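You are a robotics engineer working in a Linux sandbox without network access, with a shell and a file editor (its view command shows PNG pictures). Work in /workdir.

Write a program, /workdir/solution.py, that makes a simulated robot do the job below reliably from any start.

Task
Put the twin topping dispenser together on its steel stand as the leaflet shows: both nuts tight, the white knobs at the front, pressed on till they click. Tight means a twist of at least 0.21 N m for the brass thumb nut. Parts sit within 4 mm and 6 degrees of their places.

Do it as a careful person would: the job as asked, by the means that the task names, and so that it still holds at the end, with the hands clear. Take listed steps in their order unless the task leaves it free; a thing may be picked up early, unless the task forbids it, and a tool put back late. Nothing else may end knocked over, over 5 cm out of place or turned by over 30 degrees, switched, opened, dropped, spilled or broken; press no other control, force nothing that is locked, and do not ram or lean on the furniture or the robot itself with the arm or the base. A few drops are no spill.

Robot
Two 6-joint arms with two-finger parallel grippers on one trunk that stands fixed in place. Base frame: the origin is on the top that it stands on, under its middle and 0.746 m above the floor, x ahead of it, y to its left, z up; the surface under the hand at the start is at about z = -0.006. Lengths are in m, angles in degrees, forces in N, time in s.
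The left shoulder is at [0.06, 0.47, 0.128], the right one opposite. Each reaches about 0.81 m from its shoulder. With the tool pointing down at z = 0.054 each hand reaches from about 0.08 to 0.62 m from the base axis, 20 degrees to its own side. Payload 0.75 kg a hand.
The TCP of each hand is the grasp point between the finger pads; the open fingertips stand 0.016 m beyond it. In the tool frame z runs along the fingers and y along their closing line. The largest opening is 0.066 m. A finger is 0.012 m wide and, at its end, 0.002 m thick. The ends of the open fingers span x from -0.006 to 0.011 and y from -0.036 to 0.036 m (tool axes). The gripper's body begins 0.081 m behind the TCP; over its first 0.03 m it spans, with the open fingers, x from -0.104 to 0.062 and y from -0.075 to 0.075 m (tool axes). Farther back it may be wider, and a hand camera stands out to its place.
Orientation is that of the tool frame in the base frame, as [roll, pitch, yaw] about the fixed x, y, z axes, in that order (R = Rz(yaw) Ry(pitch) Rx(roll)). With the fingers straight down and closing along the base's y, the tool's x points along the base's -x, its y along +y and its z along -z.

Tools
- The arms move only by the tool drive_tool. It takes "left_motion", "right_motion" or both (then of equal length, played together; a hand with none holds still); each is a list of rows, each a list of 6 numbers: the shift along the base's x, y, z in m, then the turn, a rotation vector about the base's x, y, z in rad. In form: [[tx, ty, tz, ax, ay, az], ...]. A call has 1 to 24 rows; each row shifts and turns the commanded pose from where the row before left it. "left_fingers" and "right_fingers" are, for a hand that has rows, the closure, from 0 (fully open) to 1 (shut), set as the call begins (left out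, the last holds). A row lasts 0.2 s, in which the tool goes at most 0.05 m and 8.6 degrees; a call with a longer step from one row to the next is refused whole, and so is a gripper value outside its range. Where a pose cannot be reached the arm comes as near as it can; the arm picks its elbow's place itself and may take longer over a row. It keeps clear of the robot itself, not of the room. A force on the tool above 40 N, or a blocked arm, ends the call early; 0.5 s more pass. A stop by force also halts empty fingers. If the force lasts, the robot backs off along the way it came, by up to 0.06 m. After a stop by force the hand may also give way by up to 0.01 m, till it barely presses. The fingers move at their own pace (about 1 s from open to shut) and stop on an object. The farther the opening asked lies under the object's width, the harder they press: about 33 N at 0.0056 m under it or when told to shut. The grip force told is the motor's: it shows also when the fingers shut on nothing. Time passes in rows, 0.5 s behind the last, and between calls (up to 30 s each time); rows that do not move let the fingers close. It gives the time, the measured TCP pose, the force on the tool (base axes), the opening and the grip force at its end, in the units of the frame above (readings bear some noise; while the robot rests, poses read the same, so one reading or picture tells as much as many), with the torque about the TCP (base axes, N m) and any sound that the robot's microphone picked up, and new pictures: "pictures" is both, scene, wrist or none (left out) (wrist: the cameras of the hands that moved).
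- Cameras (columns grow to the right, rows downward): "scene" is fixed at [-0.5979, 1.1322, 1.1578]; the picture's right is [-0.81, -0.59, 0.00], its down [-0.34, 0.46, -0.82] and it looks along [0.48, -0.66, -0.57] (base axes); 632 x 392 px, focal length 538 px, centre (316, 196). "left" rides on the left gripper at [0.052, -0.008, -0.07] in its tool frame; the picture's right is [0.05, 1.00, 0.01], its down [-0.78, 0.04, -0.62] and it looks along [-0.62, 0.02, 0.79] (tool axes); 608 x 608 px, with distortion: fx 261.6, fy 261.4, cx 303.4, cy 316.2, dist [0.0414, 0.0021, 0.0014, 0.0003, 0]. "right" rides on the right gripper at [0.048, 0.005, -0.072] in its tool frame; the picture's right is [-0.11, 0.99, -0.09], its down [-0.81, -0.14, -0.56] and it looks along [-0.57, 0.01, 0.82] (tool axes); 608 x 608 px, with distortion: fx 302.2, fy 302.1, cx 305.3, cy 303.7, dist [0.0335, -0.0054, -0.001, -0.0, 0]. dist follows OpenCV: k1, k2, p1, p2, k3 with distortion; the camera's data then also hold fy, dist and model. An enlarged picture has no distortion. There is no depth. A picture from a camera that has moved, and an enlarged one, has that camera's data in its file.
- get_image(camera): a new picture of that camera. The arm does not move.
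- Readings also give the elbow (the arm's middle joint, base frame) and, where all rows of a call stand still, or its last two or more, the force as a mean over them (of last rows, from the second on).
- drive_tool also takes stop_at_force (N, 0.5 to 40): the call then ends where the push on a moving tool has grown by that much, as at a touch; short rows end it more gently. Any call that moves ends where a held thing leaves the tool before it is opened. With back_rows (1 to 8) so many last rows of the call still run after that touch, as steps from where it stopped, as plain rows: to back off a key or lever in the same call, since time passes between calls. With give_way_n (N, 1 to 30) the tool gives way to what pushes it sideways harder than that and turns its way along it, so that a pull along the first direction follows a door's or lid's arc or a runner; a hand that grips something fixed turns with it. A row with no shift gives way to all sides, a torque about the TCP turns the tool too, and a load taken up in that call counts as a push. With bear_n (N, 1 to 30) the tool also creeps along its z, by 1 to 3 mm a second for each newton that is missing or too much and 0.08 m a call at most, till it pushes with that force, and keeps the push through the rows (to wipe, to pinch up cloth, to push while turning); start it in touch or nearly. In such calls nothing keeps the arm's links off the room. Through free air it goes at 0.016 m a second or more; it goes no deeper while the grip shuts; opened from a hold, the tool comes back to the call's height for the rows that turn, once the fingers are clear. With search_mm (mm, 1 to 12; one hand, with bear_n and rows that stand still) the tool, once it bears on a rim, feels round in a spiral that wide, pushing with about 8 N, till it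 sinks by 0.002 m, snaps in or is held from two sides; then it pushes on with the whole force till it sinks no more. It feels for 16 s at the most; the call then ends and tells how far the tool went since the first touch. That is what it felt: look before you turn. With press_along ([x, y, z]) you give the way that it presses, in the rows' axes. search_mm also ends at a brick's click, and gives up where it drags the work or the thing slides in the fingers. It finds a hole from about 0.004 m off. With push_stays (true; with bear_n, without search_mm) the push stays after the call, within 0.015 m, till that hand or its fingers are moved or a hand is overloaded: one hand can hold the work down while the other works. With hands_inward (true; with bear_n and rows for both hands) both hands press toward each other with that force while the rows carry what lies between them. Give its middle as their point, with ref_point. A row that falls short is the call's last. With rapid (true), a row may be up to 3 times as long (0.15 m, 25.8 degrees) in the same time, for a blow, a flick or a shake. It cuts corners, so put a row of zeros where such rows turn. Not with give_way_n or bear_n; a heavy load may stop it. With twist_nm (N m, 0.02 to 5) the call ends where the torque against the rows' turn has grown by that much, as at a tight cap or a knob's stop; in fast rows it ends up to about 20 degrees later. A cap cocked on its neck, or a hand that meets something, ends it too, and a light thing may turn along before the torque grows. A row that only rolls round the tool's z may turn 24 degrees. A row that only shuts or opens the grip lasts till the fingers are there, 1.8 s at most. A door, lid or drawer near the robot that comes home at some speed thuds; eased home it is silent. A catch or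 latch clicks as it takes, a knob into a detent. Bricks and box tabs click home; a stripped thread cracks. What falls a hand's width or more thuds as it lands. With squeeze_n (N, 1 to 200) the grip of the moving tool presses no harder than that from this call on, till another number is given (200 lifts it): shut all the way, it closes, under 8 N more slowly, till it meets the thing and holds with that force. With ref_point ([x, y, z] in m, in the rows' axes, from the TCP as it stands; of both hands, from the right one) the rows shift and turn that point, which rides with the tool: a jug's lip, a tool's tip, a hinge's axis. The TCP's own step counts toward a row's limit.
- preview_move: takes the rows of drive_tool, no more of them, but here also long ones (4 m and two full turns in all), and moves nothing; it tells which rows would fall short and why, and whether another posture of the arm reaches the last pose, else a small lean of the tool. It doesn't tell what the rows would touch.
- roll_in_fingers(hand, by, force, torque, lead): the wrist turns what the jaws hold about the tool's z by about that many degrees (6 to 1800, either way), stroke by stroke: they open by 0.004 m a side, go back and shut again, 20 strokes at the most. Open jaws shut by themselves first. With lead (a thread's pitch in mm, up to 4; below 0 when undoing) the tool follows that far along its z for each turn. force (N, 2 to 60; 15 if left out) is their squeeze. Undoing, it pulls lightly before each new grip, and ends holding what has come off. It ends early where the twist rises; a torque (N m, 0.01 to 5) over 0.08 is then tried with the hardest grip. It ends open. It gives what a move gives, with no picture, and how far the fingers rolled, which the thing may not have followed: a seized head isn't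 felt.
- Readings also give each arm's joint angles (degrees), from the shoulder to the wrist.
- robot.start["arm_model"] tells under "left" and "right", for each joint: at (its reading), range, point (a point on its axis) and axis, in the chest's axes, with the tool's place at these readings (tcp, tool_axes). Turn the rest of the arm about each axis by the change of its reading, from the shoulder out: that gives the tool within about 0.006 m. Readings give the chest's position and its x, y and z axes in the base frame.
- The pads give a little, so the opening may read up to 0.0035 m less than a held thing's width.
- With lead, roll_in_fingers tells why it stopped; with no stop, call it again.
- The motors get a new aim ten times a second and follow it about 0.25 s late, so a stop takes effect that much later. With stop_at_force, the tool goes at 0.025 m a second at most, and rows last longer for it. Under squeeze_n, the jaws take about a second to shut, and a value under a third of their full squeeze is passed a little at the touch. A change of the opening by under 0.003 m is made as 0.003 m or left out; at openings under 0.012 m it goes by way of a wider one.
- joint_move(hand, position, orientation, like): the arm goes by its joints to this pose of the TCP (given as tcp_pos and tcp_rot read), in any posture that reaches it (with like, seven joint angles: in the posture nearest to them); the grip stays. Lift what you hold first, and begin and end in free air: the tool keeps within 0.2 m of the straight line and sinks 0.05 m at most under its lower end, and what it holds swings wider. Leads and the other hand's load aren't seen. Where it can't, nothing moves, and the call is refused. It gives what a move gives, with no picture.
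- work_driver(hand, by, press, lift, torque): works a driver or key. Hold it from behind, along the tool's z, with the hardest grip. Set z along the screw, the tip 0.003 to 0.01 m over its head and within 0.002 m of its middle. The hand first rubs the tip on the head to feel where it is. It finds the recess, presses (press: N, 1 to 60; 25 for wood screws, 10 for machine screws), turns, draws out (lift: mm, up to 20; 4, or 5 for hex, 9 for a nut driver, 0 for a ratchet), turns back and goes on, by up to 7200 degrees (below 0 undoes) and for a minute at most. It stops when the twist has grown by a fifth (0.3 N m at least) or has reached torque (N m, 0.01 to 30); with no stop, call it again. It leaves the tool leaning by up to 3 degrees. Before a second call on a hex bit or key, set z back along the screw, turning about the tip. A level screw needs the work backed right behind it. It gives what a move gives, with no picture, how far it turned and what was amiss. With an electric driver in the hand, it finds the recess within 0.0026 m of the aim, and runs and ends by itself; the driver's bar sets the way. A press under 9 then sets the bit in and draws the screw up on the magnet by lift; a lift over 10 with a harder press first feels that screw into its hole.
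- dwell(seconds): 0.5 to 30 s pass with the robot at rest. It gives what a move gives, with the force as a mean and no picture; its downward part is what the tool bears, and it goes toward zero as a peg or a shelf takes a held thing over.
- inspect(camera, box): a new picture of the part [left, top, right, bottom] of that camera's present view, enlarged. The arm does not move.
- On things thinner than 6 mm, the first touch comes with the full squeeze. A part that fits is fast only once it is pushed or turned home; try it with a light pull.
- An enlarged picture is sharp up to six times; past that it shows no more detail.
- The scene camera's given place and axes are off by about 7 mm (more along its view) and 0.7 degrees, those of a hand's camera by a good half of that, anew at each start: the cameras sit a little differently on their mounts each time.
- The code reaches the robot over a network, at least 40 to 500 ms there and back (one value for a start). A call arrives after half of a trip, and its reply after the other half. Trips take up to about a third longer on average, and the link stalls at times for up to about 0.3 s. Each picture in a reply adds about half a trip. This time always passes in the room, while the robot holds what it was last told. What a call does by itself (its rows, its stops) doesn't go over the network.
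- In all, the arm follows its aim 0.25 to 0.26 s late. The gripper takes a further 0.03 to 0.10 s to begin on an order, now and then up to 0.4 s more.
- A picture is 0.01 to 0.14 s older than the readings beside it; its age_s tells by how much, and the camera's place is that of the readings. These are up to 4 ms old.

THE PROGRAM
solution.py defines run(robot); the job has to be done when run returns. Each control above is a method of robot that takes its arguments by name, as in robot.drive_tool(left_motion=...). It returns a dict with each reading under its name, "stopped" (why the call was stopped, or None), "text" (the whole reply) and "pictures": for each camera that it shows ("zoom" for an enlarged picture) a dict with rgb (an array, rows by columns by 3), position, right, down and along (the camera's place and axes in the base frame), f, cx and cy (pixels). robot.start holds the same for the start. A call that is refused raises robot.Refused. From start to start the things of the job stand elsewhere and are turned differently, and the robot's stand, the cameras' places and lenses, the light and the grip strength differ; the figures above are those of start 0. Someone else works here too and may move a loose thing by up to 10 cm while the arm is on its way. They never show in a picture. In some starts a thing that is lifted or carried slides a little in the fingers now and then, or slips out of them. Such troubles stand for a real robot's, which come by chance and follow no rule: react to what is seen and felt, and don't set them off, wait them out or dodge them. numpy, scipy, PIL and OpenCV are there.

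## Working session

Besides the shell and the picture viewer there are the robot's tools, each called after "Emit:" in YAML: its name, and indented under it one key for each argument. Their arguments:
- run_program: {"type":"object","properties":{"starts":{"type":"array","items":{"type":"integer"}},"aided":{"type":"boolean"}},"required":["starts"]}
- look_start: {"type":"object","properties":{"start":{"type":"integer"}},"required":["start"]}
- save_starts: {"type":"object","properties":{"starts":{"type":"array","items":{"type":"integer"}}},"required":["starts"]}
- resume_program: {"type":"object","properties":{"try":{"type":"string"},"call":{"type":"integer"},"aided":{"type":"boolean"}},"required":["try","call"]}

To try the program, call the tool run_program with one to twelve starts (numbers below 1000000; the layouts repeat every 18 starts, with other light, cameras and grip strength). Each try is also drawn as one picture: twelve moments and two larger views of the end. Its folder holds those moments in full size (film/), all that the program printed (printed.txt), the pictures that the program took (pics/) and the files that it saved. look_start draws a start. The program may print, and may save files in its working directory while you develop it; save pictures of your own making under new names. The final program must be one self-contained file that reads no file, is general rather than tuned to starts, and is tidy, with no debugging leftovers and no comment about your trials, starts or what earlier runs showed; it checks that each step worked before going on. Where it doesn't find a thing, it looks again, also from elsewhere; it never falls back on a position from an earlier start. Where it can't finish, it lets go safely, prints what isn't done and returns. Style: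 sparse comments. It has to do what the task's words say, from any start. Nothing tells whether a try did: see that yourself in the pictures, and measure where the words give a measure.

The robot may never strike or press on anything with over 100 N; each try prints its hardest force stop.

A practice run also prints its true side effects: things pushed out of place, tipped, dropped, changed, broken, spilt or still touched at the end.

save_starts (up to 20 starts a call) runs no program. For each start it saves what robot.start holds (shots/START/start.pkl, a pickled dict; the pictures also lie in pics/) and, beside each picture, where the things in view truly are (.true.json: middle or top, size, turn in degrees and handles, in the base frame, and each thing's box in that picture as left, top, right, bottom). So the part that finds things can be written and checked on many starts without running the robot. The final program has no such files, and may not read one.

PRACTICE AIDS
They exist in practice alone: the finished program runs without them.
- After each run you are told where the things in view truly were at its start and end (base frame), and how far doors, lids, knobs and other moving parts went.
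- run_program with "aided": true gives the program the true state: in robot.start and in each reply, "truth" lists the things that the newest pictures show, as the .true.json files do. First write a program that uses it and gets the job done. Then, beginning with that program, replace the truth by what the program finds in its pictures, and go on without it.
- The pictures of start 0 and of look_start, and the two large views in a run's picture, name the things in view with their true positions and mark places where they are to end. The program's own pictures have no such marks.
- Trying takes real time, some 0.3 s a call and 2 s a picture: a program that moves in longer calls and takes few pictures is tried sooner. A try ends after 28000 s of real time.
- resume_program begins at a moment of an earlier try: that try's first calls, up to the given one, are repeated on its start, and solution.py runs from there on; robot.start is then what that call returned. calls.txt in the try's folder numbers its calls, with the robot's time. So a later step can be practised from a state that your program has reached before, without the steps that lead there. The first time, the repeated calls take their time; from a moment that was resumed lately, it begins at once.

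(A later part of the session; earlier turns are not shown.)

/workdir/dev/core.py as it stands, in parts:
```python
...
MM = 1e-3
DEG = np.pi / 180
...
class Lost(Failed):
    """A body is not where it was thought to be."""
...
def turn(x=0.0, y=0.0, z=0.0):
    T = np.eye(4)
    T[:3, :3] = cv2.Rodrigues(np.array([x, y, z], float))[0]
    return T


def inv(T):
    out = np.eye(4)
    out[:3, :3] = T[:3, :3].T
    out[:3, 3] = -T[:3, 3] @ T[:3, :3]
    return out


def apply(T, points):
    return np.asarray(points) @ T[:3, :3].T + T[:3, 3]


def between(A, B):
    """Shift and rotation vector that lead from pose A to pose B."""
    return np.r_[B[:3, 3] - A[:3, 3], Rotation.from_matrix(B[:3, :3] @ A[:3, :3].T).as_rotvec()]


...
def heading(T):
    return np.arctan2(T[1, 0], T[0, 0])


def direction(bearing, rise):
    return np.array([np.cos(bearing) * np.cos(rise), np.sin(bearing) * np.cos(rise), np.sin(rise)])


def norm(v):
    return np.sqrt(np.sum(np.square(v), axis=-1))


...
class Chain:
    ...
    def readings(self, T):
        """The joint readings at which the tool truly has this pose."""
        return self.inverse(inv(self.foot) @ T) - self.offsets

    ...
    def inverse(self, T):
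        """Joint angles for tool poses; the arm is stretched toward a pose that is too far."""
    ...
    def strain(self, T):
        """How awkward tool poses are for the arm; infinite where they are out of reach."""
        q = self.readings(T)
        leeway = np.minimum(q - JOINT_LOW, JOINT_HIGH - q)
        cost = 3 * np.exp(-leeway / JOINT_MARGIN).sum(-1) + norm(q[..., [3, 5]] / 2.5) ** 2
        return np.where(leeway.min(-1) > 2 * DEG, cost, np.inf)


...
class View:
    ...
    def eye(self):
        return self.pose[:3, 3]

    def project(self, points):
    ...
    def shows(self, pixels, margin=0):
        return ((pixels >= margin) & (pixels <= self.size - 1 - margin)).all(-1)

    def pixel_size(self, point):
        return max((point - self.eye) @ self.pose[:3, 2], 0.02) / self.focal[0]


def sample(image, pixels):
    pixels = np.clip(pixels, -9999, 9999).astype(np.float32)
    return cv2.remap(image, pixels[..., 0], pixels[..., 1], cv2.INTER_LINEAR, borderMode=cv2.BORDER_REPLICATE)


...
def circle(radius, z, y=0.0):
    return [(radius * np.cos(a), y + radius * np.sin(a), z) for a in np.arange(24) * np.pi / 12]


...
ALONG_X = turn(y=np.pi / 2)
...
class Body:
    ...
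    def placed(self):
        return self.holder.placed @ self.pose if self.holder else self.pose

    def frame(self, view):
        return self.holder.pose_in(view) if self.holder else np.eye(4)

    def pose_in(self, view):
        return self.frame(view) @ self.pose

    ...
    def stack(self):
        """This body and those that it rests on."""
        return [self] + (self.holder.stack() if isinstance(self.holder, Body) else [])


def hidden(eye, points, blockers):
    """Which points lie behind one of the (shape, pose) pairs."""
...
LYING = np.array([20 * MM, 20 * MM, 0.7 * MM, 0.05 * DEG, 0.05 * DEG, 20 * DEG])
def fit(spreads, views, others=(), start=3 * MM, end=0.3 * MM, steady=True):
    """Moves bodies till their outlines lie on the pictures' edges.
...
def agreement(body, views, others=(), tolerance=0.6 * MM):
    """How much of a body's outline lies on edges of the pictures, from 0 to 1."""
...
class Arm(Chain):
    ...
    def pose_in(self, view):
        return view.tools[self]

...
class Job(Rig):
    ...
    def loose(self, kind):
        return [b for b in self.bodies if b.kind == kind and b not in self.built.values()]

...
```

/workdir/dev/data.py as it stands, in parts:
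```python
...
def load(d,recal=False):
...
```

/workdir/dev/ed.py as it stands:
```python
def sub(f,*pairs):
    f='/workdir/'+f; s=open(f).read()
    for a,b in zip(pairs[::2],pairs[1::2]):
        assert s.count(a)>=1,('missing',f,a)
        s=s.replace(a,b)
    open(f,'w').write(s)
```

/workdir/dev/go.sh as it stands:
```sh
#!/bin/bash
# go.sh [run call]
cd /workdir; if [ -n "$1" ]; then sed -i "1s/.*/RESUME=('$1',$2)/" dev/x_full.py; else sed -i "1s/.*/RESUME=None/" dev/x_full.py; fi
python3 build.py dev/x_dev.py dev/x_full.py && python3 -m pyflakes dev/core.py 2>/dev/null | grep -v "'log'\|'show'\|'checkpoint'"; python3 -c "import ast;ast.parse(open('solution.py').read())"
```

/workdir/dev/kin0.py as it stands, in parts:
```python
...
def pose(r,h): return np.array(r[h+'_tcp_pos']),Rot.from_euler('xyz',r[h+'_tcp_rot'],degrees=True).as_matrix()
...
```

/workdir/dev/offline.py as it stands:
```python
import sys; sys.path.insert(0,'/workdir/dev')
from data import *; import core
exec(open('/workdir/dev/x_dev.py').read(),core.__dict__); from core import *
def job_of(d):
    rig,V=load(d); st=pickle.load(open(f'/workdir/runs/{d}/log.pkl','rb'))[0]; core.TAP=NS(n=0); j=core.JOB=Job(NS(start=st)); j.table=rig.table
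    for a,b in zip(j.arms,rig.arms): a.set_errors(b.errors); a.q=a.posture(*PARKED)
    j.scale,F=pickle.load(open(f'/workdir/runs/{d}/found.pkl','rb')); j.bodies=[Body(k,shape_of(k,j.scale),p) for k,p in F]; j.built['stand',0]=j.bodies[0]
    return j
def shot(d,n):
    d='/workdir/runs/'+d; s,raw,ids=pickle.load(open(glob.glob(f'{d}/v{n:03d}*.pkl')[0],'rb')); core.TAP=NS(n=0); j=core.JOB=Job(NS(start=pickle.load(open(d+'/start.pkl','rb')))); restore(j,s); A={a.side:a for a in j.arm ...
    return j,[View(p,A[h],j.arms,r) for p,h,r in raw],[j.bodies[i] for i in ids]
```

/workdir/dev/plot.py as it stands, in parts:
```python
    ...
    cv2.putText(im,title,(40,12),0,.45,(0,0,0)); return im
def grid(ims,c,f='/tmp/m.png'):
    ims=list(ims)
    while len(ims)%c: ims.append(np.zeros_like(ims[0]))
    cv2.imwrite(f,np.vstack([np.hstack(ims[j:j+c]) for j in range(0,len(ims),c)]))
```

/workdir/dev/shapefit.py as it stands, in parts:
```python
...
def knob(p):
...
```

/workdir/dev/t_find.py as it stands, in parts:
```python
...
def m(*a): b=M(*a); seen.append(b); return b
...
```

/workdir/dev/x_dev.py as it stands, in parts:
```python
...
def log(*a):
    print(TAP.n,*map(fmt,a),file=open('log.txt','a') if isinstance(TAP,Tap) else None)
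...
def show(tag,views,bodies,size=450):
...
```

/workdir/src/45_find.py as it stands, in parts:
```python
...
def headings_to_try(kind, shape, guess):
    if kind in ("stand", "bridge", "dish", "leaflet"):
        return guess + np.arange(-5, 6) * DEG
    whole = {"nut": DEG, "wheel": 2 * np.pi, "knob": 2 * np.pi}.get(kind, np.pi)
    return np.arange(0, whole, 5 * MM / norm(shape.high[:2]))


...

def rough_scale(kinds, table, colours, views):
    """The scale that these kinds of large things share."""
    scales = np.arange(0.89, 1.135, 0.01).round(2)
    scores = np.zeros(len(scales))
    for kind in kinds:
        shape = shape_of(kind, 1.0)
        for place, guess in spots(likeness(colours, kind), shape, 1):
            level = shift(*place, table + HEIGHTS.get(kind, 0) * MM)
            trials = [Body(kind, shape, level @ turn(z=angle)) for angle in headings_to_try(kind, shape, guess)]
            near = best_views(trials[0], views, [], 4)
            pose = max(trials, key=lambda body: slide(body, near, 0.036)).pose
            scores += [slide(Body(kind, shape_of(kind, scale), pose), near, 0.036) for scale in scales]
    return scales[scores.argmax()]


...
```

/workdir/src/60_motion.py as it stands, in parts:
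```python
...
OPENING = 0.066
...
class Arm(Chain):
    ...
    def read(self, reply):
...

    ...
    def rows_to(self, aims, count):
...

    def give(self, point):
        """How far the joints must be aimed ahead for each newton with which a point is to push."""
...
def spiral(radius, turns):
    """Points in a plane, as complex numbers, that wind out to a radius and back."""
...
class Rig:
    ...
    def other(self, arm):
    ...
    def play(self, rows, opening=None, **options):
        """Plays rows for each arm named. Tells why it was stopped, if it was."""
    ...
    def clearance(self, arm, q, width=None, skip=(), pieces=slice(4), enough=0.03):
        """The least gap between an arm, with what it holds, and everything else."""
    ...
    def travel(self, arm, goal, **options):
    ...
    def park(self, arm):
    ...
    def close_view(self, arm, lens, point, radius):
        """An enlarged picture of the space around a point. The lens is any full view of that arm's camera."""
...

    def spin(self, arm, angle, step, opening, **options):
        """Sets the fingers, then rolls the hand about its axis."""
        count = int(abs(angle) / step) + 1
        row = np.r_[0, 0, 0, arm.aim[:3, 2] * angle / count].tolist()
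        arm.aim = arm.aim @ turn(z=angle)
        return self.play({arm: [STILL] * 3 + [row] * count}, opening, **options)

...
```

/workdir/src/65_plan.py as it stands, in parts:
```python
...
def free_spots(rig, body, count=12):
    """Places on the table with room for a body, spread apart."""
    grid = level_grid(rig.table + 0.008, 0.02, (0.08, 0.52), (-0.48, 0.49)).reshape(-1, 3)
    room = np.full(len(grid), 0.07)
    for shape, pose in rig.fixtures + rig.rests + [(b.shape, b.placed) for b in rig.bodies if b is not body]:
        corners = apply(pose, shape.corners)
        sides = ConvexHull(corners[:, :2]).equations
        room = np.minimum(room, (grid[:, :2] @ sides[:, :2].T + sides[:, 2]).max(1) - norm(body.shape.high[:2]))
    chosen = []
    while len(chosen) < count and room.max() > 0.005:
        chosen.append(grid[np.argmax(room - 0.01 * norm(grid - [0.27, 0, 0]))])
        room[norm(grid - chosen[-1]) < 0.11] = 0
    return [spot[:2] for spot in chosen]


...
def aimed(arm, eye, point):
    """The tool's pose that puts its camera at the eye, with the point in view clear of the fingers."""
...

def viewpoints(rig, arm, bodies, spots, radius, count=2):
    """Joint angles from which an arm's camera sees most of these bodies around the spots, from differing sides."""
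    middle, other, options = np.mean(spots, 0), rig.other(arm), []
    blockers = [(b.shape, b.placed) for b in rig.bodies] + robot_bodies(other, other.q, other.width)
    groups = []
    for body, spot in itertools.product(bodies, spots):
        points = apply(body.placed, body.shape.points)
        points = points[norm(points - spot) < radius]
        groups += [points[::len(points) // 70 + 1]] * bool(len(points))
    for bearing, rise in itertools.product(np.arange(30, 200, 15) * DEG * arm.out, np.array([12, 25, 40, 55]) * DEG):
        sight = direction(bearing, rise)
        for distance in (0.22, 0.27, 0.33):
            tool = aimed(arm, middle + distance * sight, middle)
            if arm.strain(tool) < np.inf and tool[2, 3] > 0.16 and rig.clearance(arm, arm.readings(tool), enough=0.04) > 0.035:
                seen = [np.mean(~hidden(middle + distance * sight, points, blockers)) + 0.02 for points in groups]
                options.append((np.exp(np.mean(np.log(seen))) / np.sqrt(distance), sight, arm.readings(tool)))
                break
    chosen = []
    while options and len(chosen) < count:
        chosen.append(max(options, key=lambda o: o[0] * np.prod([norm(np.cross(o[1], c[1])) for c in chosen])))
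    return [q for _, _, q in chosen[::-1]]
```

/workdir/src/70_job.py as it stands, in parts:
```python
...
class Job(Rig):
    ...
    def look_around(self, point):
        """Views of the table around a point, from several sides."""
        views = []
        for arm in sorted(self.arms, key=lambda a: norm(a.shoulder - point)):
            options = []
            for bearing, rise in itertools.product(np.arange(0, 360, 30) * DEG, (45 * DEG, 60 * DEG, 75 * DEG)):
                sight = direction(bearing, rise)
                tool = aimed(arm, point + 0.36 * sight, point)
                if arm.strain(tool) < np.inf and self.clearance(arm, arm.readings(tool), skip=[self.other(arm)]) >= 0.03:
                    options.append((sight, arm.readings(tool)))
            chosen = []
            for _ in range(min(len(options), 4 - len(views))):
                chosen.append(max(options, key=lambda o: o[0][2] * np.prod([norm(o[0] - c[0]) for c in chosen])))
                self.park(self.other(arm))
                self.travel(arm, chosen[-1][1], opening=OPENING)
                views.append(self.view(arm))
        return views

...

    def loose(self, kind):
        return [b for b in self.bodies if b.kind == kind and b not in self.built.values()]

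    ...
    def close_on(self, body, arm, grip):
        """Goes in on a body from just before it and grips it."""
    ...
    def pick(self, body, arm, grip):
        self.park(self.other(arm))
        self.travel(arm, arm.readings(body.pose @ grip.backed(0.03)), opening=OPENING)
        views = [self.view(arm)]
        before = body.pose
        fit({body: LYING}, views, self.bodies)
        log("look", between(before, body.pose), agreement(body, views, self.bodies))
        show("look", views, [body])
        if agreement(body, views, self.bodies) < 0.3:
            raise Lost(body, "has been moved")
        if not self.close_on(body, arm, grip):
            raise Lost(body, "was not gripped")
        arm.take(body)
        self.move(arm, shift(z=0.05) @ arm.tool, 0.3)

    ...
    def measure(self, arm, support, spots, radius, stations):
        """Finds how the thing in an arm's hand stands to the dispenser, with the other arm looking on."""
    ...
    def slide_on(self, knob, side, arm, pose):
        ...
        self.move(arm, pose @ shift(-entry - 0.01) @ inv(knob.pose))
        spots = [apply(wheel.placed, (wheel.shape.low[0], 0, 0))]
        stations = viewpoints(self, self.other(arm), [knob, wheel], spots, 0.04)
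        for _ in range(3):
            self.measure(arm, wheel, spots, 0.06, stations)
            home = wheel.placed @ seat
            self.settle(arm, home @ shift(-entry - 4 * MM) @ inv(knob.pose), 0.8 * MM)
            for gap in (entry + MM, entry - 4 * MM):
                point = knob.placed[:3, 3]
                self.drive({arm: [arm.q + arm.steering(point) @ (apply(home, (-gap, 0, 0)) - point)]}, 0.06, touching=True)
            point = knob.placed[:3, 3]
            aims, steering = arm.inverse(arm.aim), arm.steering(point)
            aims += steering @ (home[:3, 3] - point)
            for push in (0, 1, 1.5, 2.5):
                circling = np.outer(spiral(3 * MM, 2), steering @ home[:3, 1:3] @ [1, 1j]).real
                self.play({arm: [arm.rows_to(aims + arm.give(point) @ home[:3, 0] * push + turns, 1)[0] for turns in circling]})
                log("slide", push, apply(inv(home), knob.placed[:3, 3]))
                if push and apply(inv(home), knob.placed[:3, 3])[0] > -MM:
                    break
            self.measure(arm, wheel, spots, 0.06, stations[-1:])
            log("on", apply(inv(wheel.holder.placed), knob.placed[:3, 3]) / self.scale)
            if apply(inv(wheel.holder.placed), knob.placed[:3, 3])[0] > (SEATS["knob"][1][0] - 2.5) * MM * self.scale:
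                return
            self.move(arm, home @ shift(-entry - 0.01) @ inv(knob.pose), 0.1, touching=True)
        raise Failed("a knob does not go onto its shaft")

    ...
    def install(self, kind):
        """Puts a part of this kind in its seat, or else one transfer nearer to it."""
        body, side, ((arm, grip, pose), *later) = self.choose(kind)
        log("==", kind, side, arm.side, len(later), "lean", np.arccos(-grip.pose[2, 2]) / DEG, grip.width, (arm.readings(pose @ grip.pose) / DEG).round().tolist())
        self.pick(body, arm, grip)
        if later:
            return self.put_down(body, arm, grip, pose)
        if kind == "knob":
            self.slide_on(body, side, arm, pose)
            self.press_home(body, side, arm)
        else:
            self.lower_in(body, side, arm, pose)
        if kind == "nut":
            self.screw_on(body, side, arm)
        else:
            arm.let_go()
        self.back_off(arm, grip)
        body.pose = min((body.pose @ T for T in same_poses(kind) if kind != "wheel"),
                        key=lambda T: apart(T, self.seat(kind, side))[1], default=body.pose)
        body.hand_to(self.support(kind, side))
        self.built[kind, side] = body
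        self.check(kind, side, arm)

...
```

Emit:
resume_program:
  try: "017_start2"
  call: 520

```text
start 2: the program ran to its end; ended at 1502 s after 61 calls; force stops 0; side effects: topping knob0 is still touched; picture: runs/029_start2/film.png
truly, at the start (base frame, m): spill dish middle [0.23, -0.296, 0.002], turned -73.0 degrees; dispenser bridge middle [0.167, 0.036, 0.008], turned 89.0 degrees; topping chute middle [0.299, 0.213, 0.019], turned -56.0 degrees; paddle wheel middle [0.187, 0.313, 0.013], turned -101.0 degrees; topping hopper middle [0.436, 0.23, 0.055], turned 166.0 degrees; hopper lid middle [0.297, 0.455, 0.006], turned -61.0 degrees; topping chute middle [0.05, -0.272, 0.019], turned -132.0 degrees; paddle wheel middle [0.424, -0.25, 0.013], turned -85.0 degrees; topping hopper middle [0.46, 0.013, 0.055], turned 102.0 degrees; hopper lid middle [0.435, -0.451, 0.006], turned -174.0 degrees; brass thumb nut middle [0.077, 0.121, 0.0], turned -111.0 degrees; paddle knob middle [0.03, 0.309, 0.014], turned 104.0 degrees; brass thumb nut middle [0.272, -0.21, 0.0], turned -78.0 degrees; paddle knob middle [0.047, 0.242, 0.014], turned -68.0 degrees; leaflet middle [0.615, -0.273, 0.115], turned -81.0 degrees
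truly, at the end (base frame, m): spill dish middle [0.295, 0.008, 0.015], turned -84.0 degrees; dispenser bridge middle [0.294, 0.007, 0.101], turned 96.0 degrees; topping chute middle [0.289, 0.056, 0.108], turned -84.0 degrees; paddle wheel middle [0.281, 0.056, 0.133], turned -84.0 degrees; topping hopper middle [0.29, 0.056, 0.187], turned -84.0 degrees; hopper lid middle [0.297, 0.455, 0.006], turned -61.0 degrees; topping chute middle [0.3, -0.042, 0.108], turned -85.0 degrees; paddle wheel middle [0.289, -0.044, 0.133], turned -85.0 degrees; topping hopper middle [0.3, -0.042, 0.187], turned 95.0 degrees; hopper lid middle [0.435, -0.451, 0.006], turned -174.0 degrees; brass thumb nut middle [0.28, 0.131, 0.113], turned 11.0 degrees; paddle knob middle [0.222, 0.05, 0.131], turned 97.0 degrees; brass thumb nut middle [0.307, -0.116, 0.113], turned -160.0 degrees; paddle knob middle [0.047, 0.242, 0.014], turned -68.0 degrees; bridge rest middle [0.162, 0.007, -0.002], turned -89.0 degrees; dispenser stand middle [0.293, 0.007, 0.054], turned -84.0 degrees
581 ERROR Traceback (most recent call last):
  File "solution.py", line 1816, in run
    job.assemble(); log('DONE')
    ~~~~~~~~~~~~^^
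  File "solution.py", line 1733, in assemble
    self.install(kinds[0])
    ~~~~~~~~~~~~^^^^^^^^^^
  File "solution.py", line 1710, in install
    self.slide_on(body, side, arm, pose)
    ~~~~~~~~~~~~~^^^^^^^^^^^^^^^^^^^^^^^
  File "solution.py", line 1640, in slide_on
    raise Failed("a knob does not go onto its shaft")
<run_path>.Failed: a knob does not go onto its shaft
```

```bash
cd /workdir && cut -c1-200 runs/029_start2/log.txt
```

```text
520 checkpoint 0 s cpu 1 MB 241
520 == knob 1 left 0 lean 40 0.0341 [-84.0, 5.0, 122.0, 83.0, 41.0, 13.0]
524 look [-1.7 0.4 0.5 | 0.0 -0.0 2.1] 0.489
528 width 0.0323 0.0341 [0.7 0.3 -0.4 | -0.0 -0.0 0.1]
536 measure [0.5 -1.1 -1.1 | -0.1 0.6 -0.8] [1.2 0.2 -0.4 | -0.1 -0.1 0.2] [0.55, 0.61, 0.35, 0.66, 0.6, 0.55]
541 slide 0 [-10.5 -4.7 -0.8]
542 slide 1 [-10.3 -4.5 -0.0]
543 slide 1.5 [-10.1 -5.9 -0.1]
544 slide 2.5 [-10.0 -6.1 0.1]
546 measure [0.4 0.7 -0.1 | 0.0 -0.1 0.3] [0.6 0.4 0.1 | 0.1 -0.1 0.0] [0.64, 0.39, 0.12, 0.1]
546 on [-55.4 -3.6 56.3]
552 measure [0.2 -0.2 -0.2 | -0.1 0.3 -0.9] [-0.5 -1.0 -0.2 | -0.0 0.1 0.3] [0.54, 0.63, 0.22, 0.62, 0.6, 0.47]
560 slide 0 [-9.9 -3.5 -0.4]
561 slide 1 [-9.8 -3.6 -0.6]
562 slide 1.5 [-9.7 -4.2 -0.8]
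563 slide 2.5 [-9.5 -4.6 -0.4]
565 measure [-0.0 -0.4 0.0 | 0.0 -0.3 1.3] [0.5 0.6 0.2 | 0.0 -0.1 -0.4] [0.64, 0.38, 0.15, 0.1]
565 on [-55.6 -4.2 54.6]
571 measure [-0.5 -0.1 0.1 | 0.0 0.0 -0.6] [-0.2 -0.6 -0.3 | -0.0 0.1 0.2] [0.53, 0.6, 0.34, 0.58, 0.6, 0.48]
575 slide 0 [-10.7 -3.2 -0.5]
576 slide 1 [-10.6 -4.5 -0.4]
577 slide 1.5 [-10.5 -4.6 0.1]
578 slide 2.5 [-10.4 -4.5 0.5]
580 measure [0.3 0.4 -0.1 | 0.0 -0.1 0.2] [0.8 0.4 0.0 | 0.0 -0.1 -0.4] [0.65, 0.38, 0.14, 0.11]
580 on [-56.1 -1.8 55.3]
581 ERROR Traceback (most recent call last):
  File "solution.py", line 1816, in run
    job.assemble(); log('DONE')
    ~~~~~~~~~~~~^^
  File "solution.py", line 1733, in assemble
    self.install(kinds[0])
    ~~~~~~~~~~~~^^^^^^^^^^
  File "solution.py", line 1710, in install
    self.slide_on(body, side, arm, pose)
    ~~~~~~~~~~~~~^^^^^^^^^^^^^^^^^^^^^^^
  File "solution.py", line 1640, in slide_on
    raise Failed("a knob does not go onto its shaft")
<run_path>.Failed: a knob does not go onto its shaft

581 checkpoint 249 s cpu 13 MB 241
```

View /workdir/runs/029_start2/v536_measure.jpg

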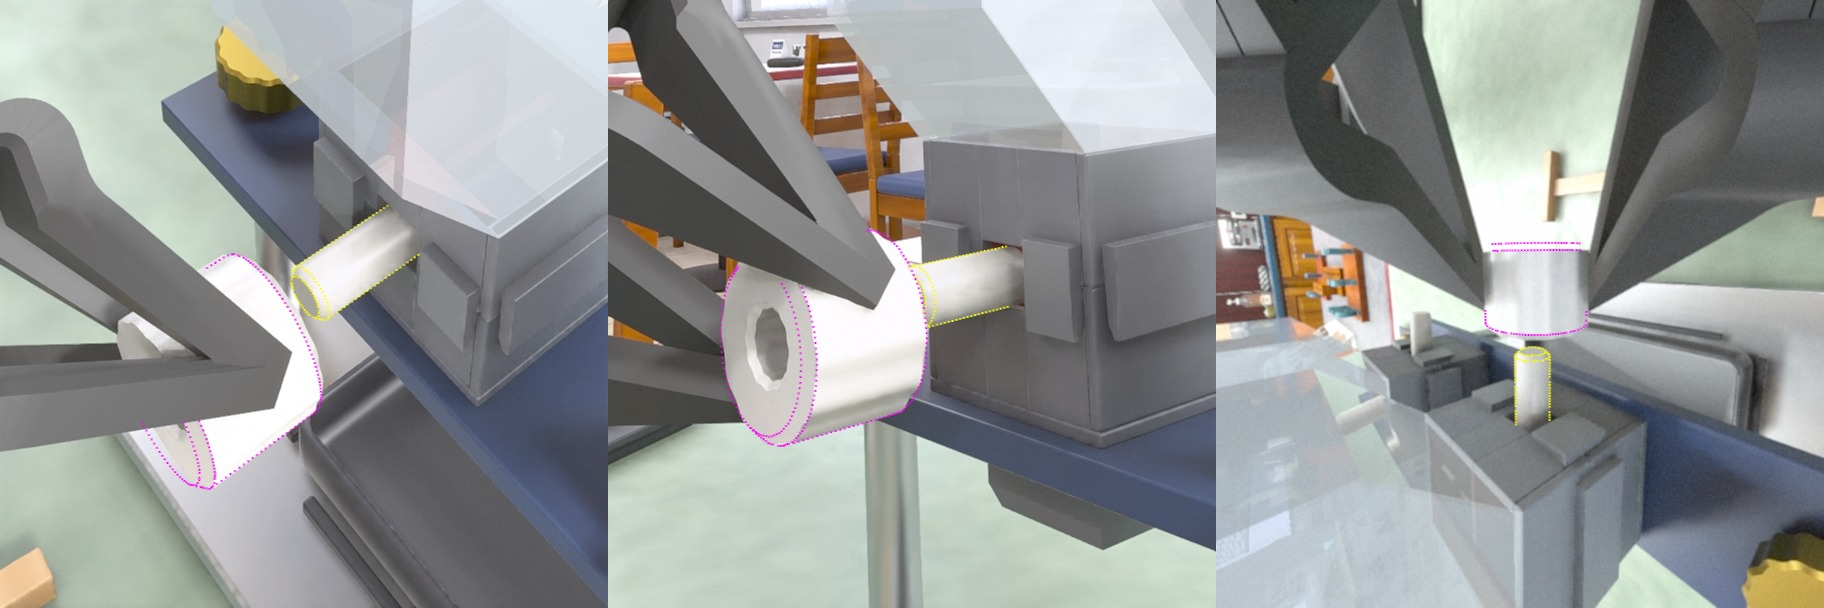

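```bash
cd /workdir && cat dev/t_find.py; cat > /tmp/t.py <<'E'
import sys; sys.path.insert(0,'/workdir/dev')
from offline import *
def faces(b,V,others):
    out=[]
    for v in V:
        P=b.pose_in(v); eye=apply(inv(P),v.eye); end=np.sign(eye[0]); s=b.shape.high[0]/.013
        g=np.arange(-17.5,18,.5)*MM*s; y,z=np.meshgrid(g,g); pts=apply(P,np.stack([0*y+end*.013*s,y,z],-1)); px=v.project(pts)
        slant=(abs(eye[0])-.013)/norm(eye); size=slant*.0155/v.pixel_size(P[:3,3])
        if slant<.15 or not v.shows(px).all() or sample(v.fingers,px)[20:50,20:50].any(): continue
        im=sample(v.rgb,px)[::-1,:,::-1].copy(); cv2.putText(im,f'{"+" if end>0 else "-"}{slant:.1f} {size:.0f}',(0,9),0,.35,(0,0,255)); out.append((size,im))
    out=[i for _,i in sorted(out,key=lambda o:-o[0])][:8]
    return np.hstack(out+[np.zeros((71,71,3),np.uint8)]*(8-len(out)))
rows=[]
for i in range(6):
    d=f'009_start{i}'; rig,V=load(d); j=job_of(d); r=[]
    for b in j.loose('knob'):
        t=min((t for t in rig.truth if t['name']=='paddle knob'),key=lambda t:norm(t['centre']-b.pose[:3,3])); ok=np.cos(heading(b.pose)-(t['yaw']+90)*DEG)>0; print(i,ok,end='; ')
        if not ok: b.pose=b.pose@turn(z=np.pi)
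        r.append(faces(b,V,j.bodies))
    rows.append(np.hstack(r))
r=[]
for d,ns in (('029_start2',(524,536)),('018_start2',(524,540))):
    r.append(np.hstack([(lambda j,V,B:faces(B[0],V,j.bodies))(*shot(d,n))[:,:284] for n in ns]))
cv2.imwrite('/tmp/m.png',cv2.resize(np.vstack(rows+[np.hstack(r)]),None,fx=1.3,fy=1.3))
E
python3 /tmp/t.py
```

```text
from data import *; import core
cv2.setNumThreads(1)
M=core.match; seen=[]
def m(*a): b=M(*a); seen.append(b); return b
core.match=m
for d in sys.argv[1:]:
    rig,V=load(d); V=V[:22]; st,TB=true_bodies(rig); t0=time.time(); C=top_colours(V,rig.table); s=s0=rough_scale(('stand','bridge'),rig.table,C,V); sl=rough_scale(('leaflet',),rig.table,C,V); B=[]; out=''
    for k,n in COUNTS.items():
        seen.clear(); f=find(k,n,sl if k=='leaflet' else s,rig.table,C,V,B,rig.fixtures); B+=f; out+=f' {k}'+' MISSING'*(len(f)<n)
        for b in seen:
            e=min([apart(b.pose,t.pose)[0] for t in TB if t.kind==k] or [0])
            out+=(' ' if b in f else ' ~')+f'{b.agreement:.2f}'[1:]+('!!' if b in f and e>.016 else '')
        if k=='bridge':
            for _ in range(3):
                s=round(s*growth(B,V,B),4)
                for b in B: b.shape=shape_of(b.kind,s); fit({b:LYING},best_views(b,V,B,9),B,1.5*MM,.5*MM)
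    print(d,st,s0,s,sl,round(time.time()-t0),out); pickle.dump((s,[(b.kind,b.pose) for b in B]),open(f'/workdir/runs/{d}/found.pkl','wb'))
0 True; 0 True; 1 True; 1 True; 2 True; 2 True; 3 True; 3 False; 4 True; 4 True; 5 True; 5 True; 
```

View /tmp/m.png

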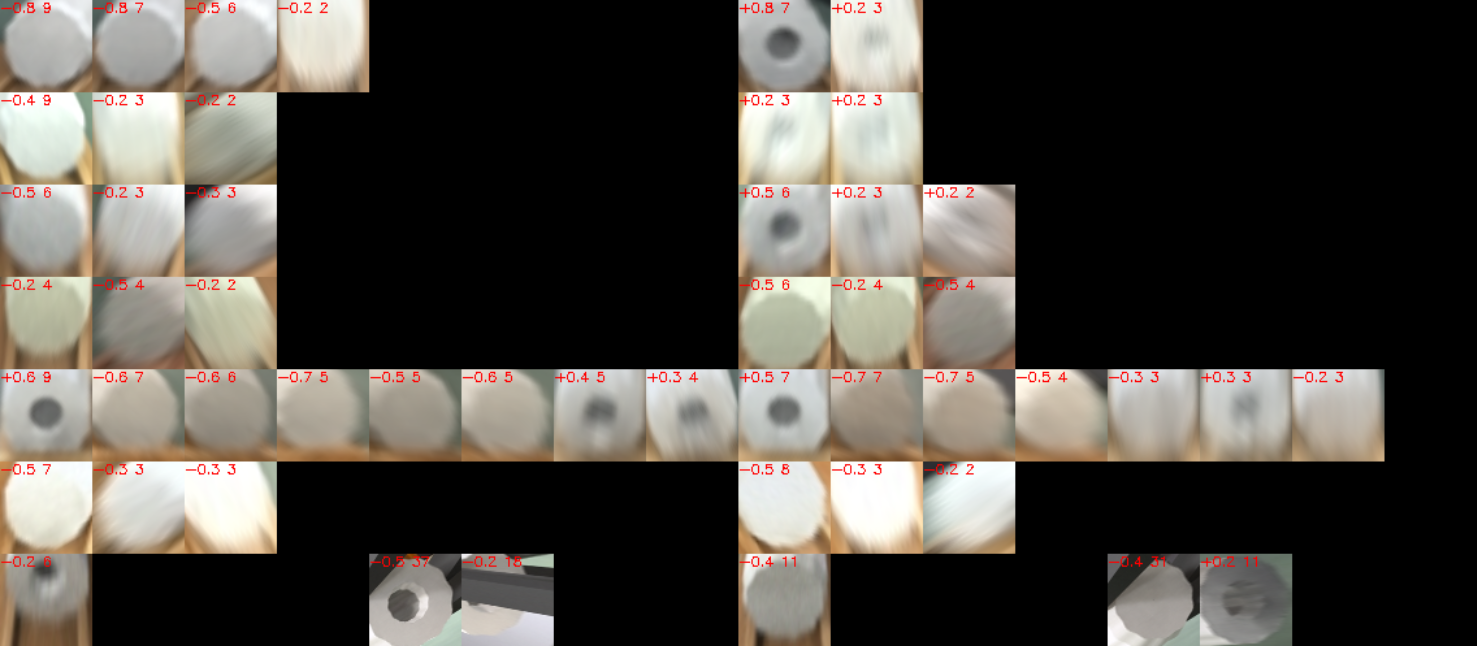

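```bash
cd /workdir && python3 - <<'E'
import sys; sys.path.insert(0,'dev')
from ed import sub
sub('src/45_find.py','''def rough_scale(''','''def bored_end(knob, view):
    """Toward which end of its x a knob is open, told by whether the end in view has a dark middle."""
    end = np.sign(apply(inv(knob.pose), view.eye)[0])
    rings = apply(ALONG_X, np.array([circle(radius, 13 * end) for radius in (3, 11.5)]) * knob.shape.high[0] / 13)
    middle, rim = np.median(sample(view.rgb, view.project(apply(knob.pose, rings))).mean(2), 1)
    log("bore", middle / rim, end)
    return end if middle < 0.88 * rim else -end


def rough_scale(''','"wheel": 2 * np.pi, "knob": 2 * np.pi}','"wheel": 2 * np.pi}')
sub('src/65_plan.py','''def viewpoints(''','''def sights(rig, arm, point, distance, rises):
    """The directions from which an arm can look at a point of the table, each with its joint angles."""
    for bearing, rise in itertools.product(range(0, 360, 30), rises):
        sight = direction(bearing * DEG, rise * DEG)
        tool = aimed(arm, point + distance * sight, point)
        if arm.strain(tool) < np.inf and rig.clearance(arm, arm.readings(tool), skip=[rig.other(arm)]) >= 0.03:
            yield sight, arm.readings(tool)


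def viewpoints(''')
s=open('src/70_job.py').read()
a,b=s.index('            options = []\n            for bearing, rise'),s.index('            chosen = []')
s=s[:a]+'            options = list(sights(self, arm, point, 0.36, (45, 60, 75)))\n'+s[b:]
a,b=s.index('            point = knob.placed[:3, 3]\n            aims, steering'),s.index('            self.measure(arm, wheel, spots, 0.06, stations[-1:])')
s=s[:a]+'''            for push in (1.5, 1.5, 2, 2, 3, 3):
                self.work_along(arm, knob.placed[:3, 3], home, push)
                log("slide", push, apply(inv(home), knob.placed[:3, 3]))
                if apply(inv(home), knob.placed[:3, 3])[0] > -1.5 * MM:
                    self.work_along(arm, knob.placed[:3, 3], home, 2)
                    break
'''+s[b:]
s=s.replace('''    def loose(self''','''    def faces_as_thought(self, knob):
        """Looks at one end of a loose knob and corrects which way round it is taken to lie."""
        point, axis = knob.pose[:3, 3], knob.pose[:3, 0]
        blockers = self.fixtures + [(b.shape, b.placed) for b in self.bodies if b is not knob]
        options = [(abs(sight @ axis) - norm(arm.shoulder - point) / 2, arm, q) for arm in self.arms for distance in (0.25, 0.34)
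                   for sight, q in sights(self, arm, point, distance, (35, 45, 55, 65))
                   if not hidden(point + distance * sight, point[None], blockers)[0]]
        if not options:
            return True
        _, arm, q = max(options, key=lambda option: option[0])
        self.park(self.other(arm))
        self.travel(arm, q, opening=OPENING)
        view = self.close_view(arm, self.lenses[arm], point, 0.07)
        self.confirm(knob, view)
        if bored_end(knob, view) > 0:
            return True
        knob.pose = knob.pose @ turn(z=np.pi)
        return False

    def confirm(self, body, view):
        before = body.pose
        fit({body: LYING}, [view], self.bodies)
        log("look", between(before, body.pose), agreement(body, [view], self.bodies))
        show("look", [view], [body])
        if agreement(body, [view], self.bodies) < 0.3:
            raise Lost(body, "has been moved")

    def loose(self''')
a,b=s.index('        views = [self.view(arm)]\n        before'),s.index('        if not self.close_on(body')
s=s[:a]+'        self.confirm(body, self.view(arm))\n'+s[b:]
s=s.replace('''        self.pick(body, arm, grip)
''','''        if kind == "knob" and not self.faces_as_thought(body):
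            return
        self.pick(body, arm, grip)
''')
open('src/70_job.py','w').write(s)
sub('src/60_motion.py','''    def spin(self''','''    def work_along(self, arm, point, frame, push):
        """Pushes a point lightly along the x axis of a frame while leading it round that axis."""
        steering, axes = arm.steering(point), frame[:3, :3]
        aims = np.where(steering.any(1), arm.q + arm.lags.mean(0), arm.inverse(arm.aim))
        aims += arm.give(point) @ axes[:, 0] * push
        shifts = np.outer(spiral(3 * MM, 2), [0, 1, 1j]).real - apply(inv(frame), point) * [0, 1, 1]
        self.play({arm: [arm.rows_to(aims + steering @ axes @ step, 1)[0] for step in shifts]})

    def spin(self''')
E
dev/go.sh 017_start2 520
```

```text
(no output)
```

Emit:
resume_program:
  try: "017_start2"
  call: 520

```text
start 2: the program ran to its end; ended at 1801 s after 182 calls; force stops 0; side effects: none; picture: runs/030_start2/film.png
truly, at the start (base frame, m): spill dish middle [0.23, -0.296, 0.002], turned -73.0 degrees; dispenser bridge middle [0.167, 0.036, 0.008], turned 89.0 degrees; topping chute middle [0.299, 0.213, 0.019], turned -56.0 degrees; paddle wheel middle [0.187, 0.313, 0.013], turned -101.0 degrees; topping hopper middle [0.436, 0.23, 0.055], turned 166.0 degrees; hopper lid middle [0.297, 0.455, 0.006], turned -61.0 degrees; topping chute middle [0.05, -0.272, 0.019], turned -132.0 degrees; paddle wheel middle [0.424, -0.25, 0.013], turned -85.0 degrees; topping hopper middle [0.46, 0.013, 0.055], turned 102.0 degrees; hopper lid middle [0.435, -0.451, 0.006], turned -174.0 degrees; brass thumb nut middle [0.077, 0.121, 0.0], turned -111.0 degrees; paddle knob middle [0.03, 0.309, 0.014], turned 104.0 degrees; brass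 thumb nut middle [0.272, -0.21, 0.0], turned -78.0 degrees; paddle knob middle [0.047, 0.242, 0.014], turned -68.0 degrees; leaflet middle [0.615, -0.273, 0.115], turned -81.0 degrees
truly, at the end (base frame, m): spill dish middle [0.295, 0.008, 0.015], turned -84.0 degrees; dispenser bridge middle [0.294, 0.007, 0.101], turned 96.0 degrees; topping chute middle [0.289, 0.057, 0.108], turned -84.0 degrees; topping hopper middle [0.289, 0.057, 0.187], turned -84.0 degrees; hopper lid middle [0.288, 0.057, 0.255], turned 96.0 degrees; topping chute middle [0.3, -0.043, 0.108], turned -84.0 degrees; topping hopper middle [0.299, -0.043, 0.187], turned 96.0 degrees; hopper lid middle [0.299, -0.044, 0.255], turned 96.0 degrees; brass thumb nut middle [0.28, 0.131, 0.113], turned 11.0 degrees; paddle knob middle [0.254, -0.046, 0.133], turned -86.0 degrees; brass thumb nut middle [0.307, -0.116, 0.113], turned -160.0 degrees; paddle knob middle [0.244, 0.051, 0.133], turned -83.0 degrees; leaflet middle [0.615, -0.273, 0.115], turned -81.0 degrees; knob rest middle [0.039, 0.276, -0.003], turned -76.0 degrees
702 DONE
```

```bash
cd /workdir && cut -c1-170 runs/030_start2/log.txt
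```

```text
520 checkpoint 0 s cpu 1 MB 242
520 == knob 1 left 0 lean 40 0.0341 [-84.0, 5.0, 122.0, 83.0, 41.0, 13.0]
523 look [-0.1 0.6 -0.2 | -0.0 -0.0 3.0] 0.465
523 bore 1.02 1
523 checkpoint 9 s cpu 2 MB 242
523 == knob 1 left 0 lean 40 0.0341 [-84.0, 5.0, 122.0, 83.0, 41.0, 13.0]
527 look [-0.9 -0.1 0.1 | 0.0 -0.0 0.8] 0.6
527 bore 1.01 -1
530 look [0.3 0.6 0.6 | 0.0 -0.0 -0.1] 0.613
536 width 0.0323 0.0341 [0.6 0.2 -0.2 | -0.1 0.2 0.2]
544 measure [0.4 -0.8 -0.3 | -0.0 0.4 -0.3] [1.1 -0.1 -0.3 | -0.1 -0.1 0.1] [0.7, 0.73, 0.6, 0.69, 0.68, 0.54]
551 slide 1.5 [-5.9 -1.3 1.5]
552 slide 1.5 [-1.2 0.7 2.2]
555 measure [0.1 0.7 -1.4 | 0.0 -0.0 0.3] [0.4 -0.3 -0.1 | -0.1 0.1 0.1] [0.73, 0.53, 0.28, 0.23]
555 on [-44.6 1.9 52.2]
556 push 12 16.9 [-10.3, -1.8, 2.2] [-43.0 1.0 52.3] False
557 push 16 16.9 [-15.8, -5.4, 3.6] [-42.2 0.5 53.8] False
559   > drive_tool heard: snap
559 push 19 16.9 [-16.7, -6.8, 3.4] [-40.6 1.2 54.7] True
564 seated [-0.1 -0.4 -0.0 | -1.0 -0.2 0.9] 0.686
564 checkpoint 139 s cpu 7 MB 242
564 == knob -1 left 1 lean 40 0.0341 [-36.0, 36.0, 89.0, -48.0, 43.0, -91.0]
569 look [1.8 0.6 -0.1 | -0.0 0.0 0.0] 0.6
569 bore 1 -1
572 look [-1.4 -0.0 0.3 | 0.0 -0.0 -0.7] 0.617
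575 width 0.0322 0.0341 [0.3 0.5 -0.5 | -0.1 0.1 0.1]
585 checkpoint 195 s cpu 12 MB 242
585 == knob -1 right 0 lean 40 0.0341 [82.0, 15.0, 96.0, -44.0, 64.0, 92.0]
588 look [-1.8 0.1 0.2 | -0.0 -0.0 0.7] 0.661
588 bore 0.56 1
591 look [0.8 0.4 -0.4 | 0.0 0.0 -0.1] 0.645
596 width 0.0322 0.0341 [-0.0 0.4 -1.6 | 0.2 0.2 -0.2]
606 measure [-0.1 -0.4 -0.7 | -0.0 0.3 0.4] [0.0 -0.0 -0.0 | 0.1 -0.2 -0.1] [0.64, 0.61, 0.64, 0.55, 0.53, 0.0]
612 slide 1.5 [-7.4 -3.0 1.0]
613 slide 1.5 [-4.4 -2.9 1.0]
614 slide 2 [-1.3 -2.7 1.0]
617 measure [-0.1 -0.0 -0.4 | 0.0 -0.4 -0.2] [1.2 -0.7 0.3 | 0.1 -0.2 0.6] [0.6, 0.66, 0.15, 0.01]
617 on [-45.6 -1.6 52.4]
618 push 12 18.6 [-8.7, 2.5, 1.1] [-44.2 -2.0 52.0] False
619 push 16 18.6 [-12.5, 0.6, 0.1] [-43.5 -2.3 52.7] False
620   > drive_tool heard: snap
620 push 19 18.6 [-15.0, -0.1, -0.9] [-42.2 -2.0 54.4] True
625 seated [-1.7 1.9 -0.7 | 2.8 -0.2 -0.9] 0.594
625 checkpoint 315 s cpu 16 MB 242
625 == lid 1 left 0 lean 40 0.0119 [-78.0, 16.0, 70.0, 43.0, 90.0, 98.0]
629 look [0.3 0.2 0.4 | 0.0 0.0 0.1] 0.609
632 width 0.0127 0.0119 [-0.1 -0.1 0.0 | -0.2 -0.1 0.2]
644 measure [0.1 0.6 0.9 | -0.4 0.1 0.4] [-0.2 0.0 0.0 | -0.1 0.1 0.3] [0.73, 0.76, 0.71, 0.74, 0.74, 0.0]
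644 at [-0.4 -1.4 16.9 | 0.3 0.2 -0.0] 16.6 17.1
646 trim 0 [-0.1 0.0 -0.0] [-0.1 0.6 2.3 | -0.1 -0.1 -0.0]
650 measure [0.3 -0.5 -0.4 | 0.7 0.0 0.1] [0.7 0.3 -0.1 | 0.0 0.1 -0.2] [0.61, 0.7, 0.76, 0.0]
650 at [-0.2 -0.7 2.7 | 1.3 0.3 0.6] 2 3.46
654 measure [-0.3 0.6 -0.3 | -0.9 -0.2 -0.1] [-0.6 1.9 1.1 | -0.4 -0.0 0.3] [0.73, 0.72, 0.8, 0.0]
654 at [-0.5 1.9 -0.5 | -0.4 -0.1 -0.0] -0.767 -0.304
658 seated [-1.1 1.3 -0.7 | -0.4 -0.0 0.1] 0.716
658 checkpoint 403 s cpu 21 MB 242
658 == lid -1 right 0 lean 40 0.0119 [77.0, 14.0, 74.0, -40.0, 78.0, -108.0]
663 look [0.1 -0.0 -0.9 | 0.0 -0.0 -0.1] 0.708
667 width 0.0127 0.0119 [0.1 1.3 0.3 | -0.0 0.1 -0.2]
679 measure [0.6 0.1 0.4 | 0.2 0.1 0.2] [-0.6 -0.1 0.2 | -0.1 0.0 -0.1] [0.62, 0.69, 0.74, 0.62, 0.5, 0.0]
679 at [1.1 1.6 21.5 | -0.2 0.0 0.2] 21.4 21.6
686 trim 5 [0.1 0.4 0.2] [-0.2 -0.5 2.7 | -0.0 -0.4 0.3]
690 measure [-0.4 0.1 -0.0 | 0.4 -0.1 0.0] [0.1 0.4 0.2 | 0.2 -0.2 -0.3] [0.68, 0.76, 0.58, 0.0]
690 at [-1.0 -0.8 2.2 | -1.1 0.3 0.1] 1.44 2.91
694 measure [-0.1 -0.1 -0.2 | 0.1 -0.0 -0.0] [0.5 -0.3 0.2 | 0.3 -0.0 -0.3] [0.69, 0.76, 0.64, 0.0]
694 at [-1.2 -1.5 -0.4 | -0.2 -0.1 -0.0] -0.484 -0.239
698 seated [-1.1 -0.8 -0.3 | -0.2 -0.0 0.1] 0.714
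702 DONE
702 checkpoint 511 s cpu 26 MB 242
```

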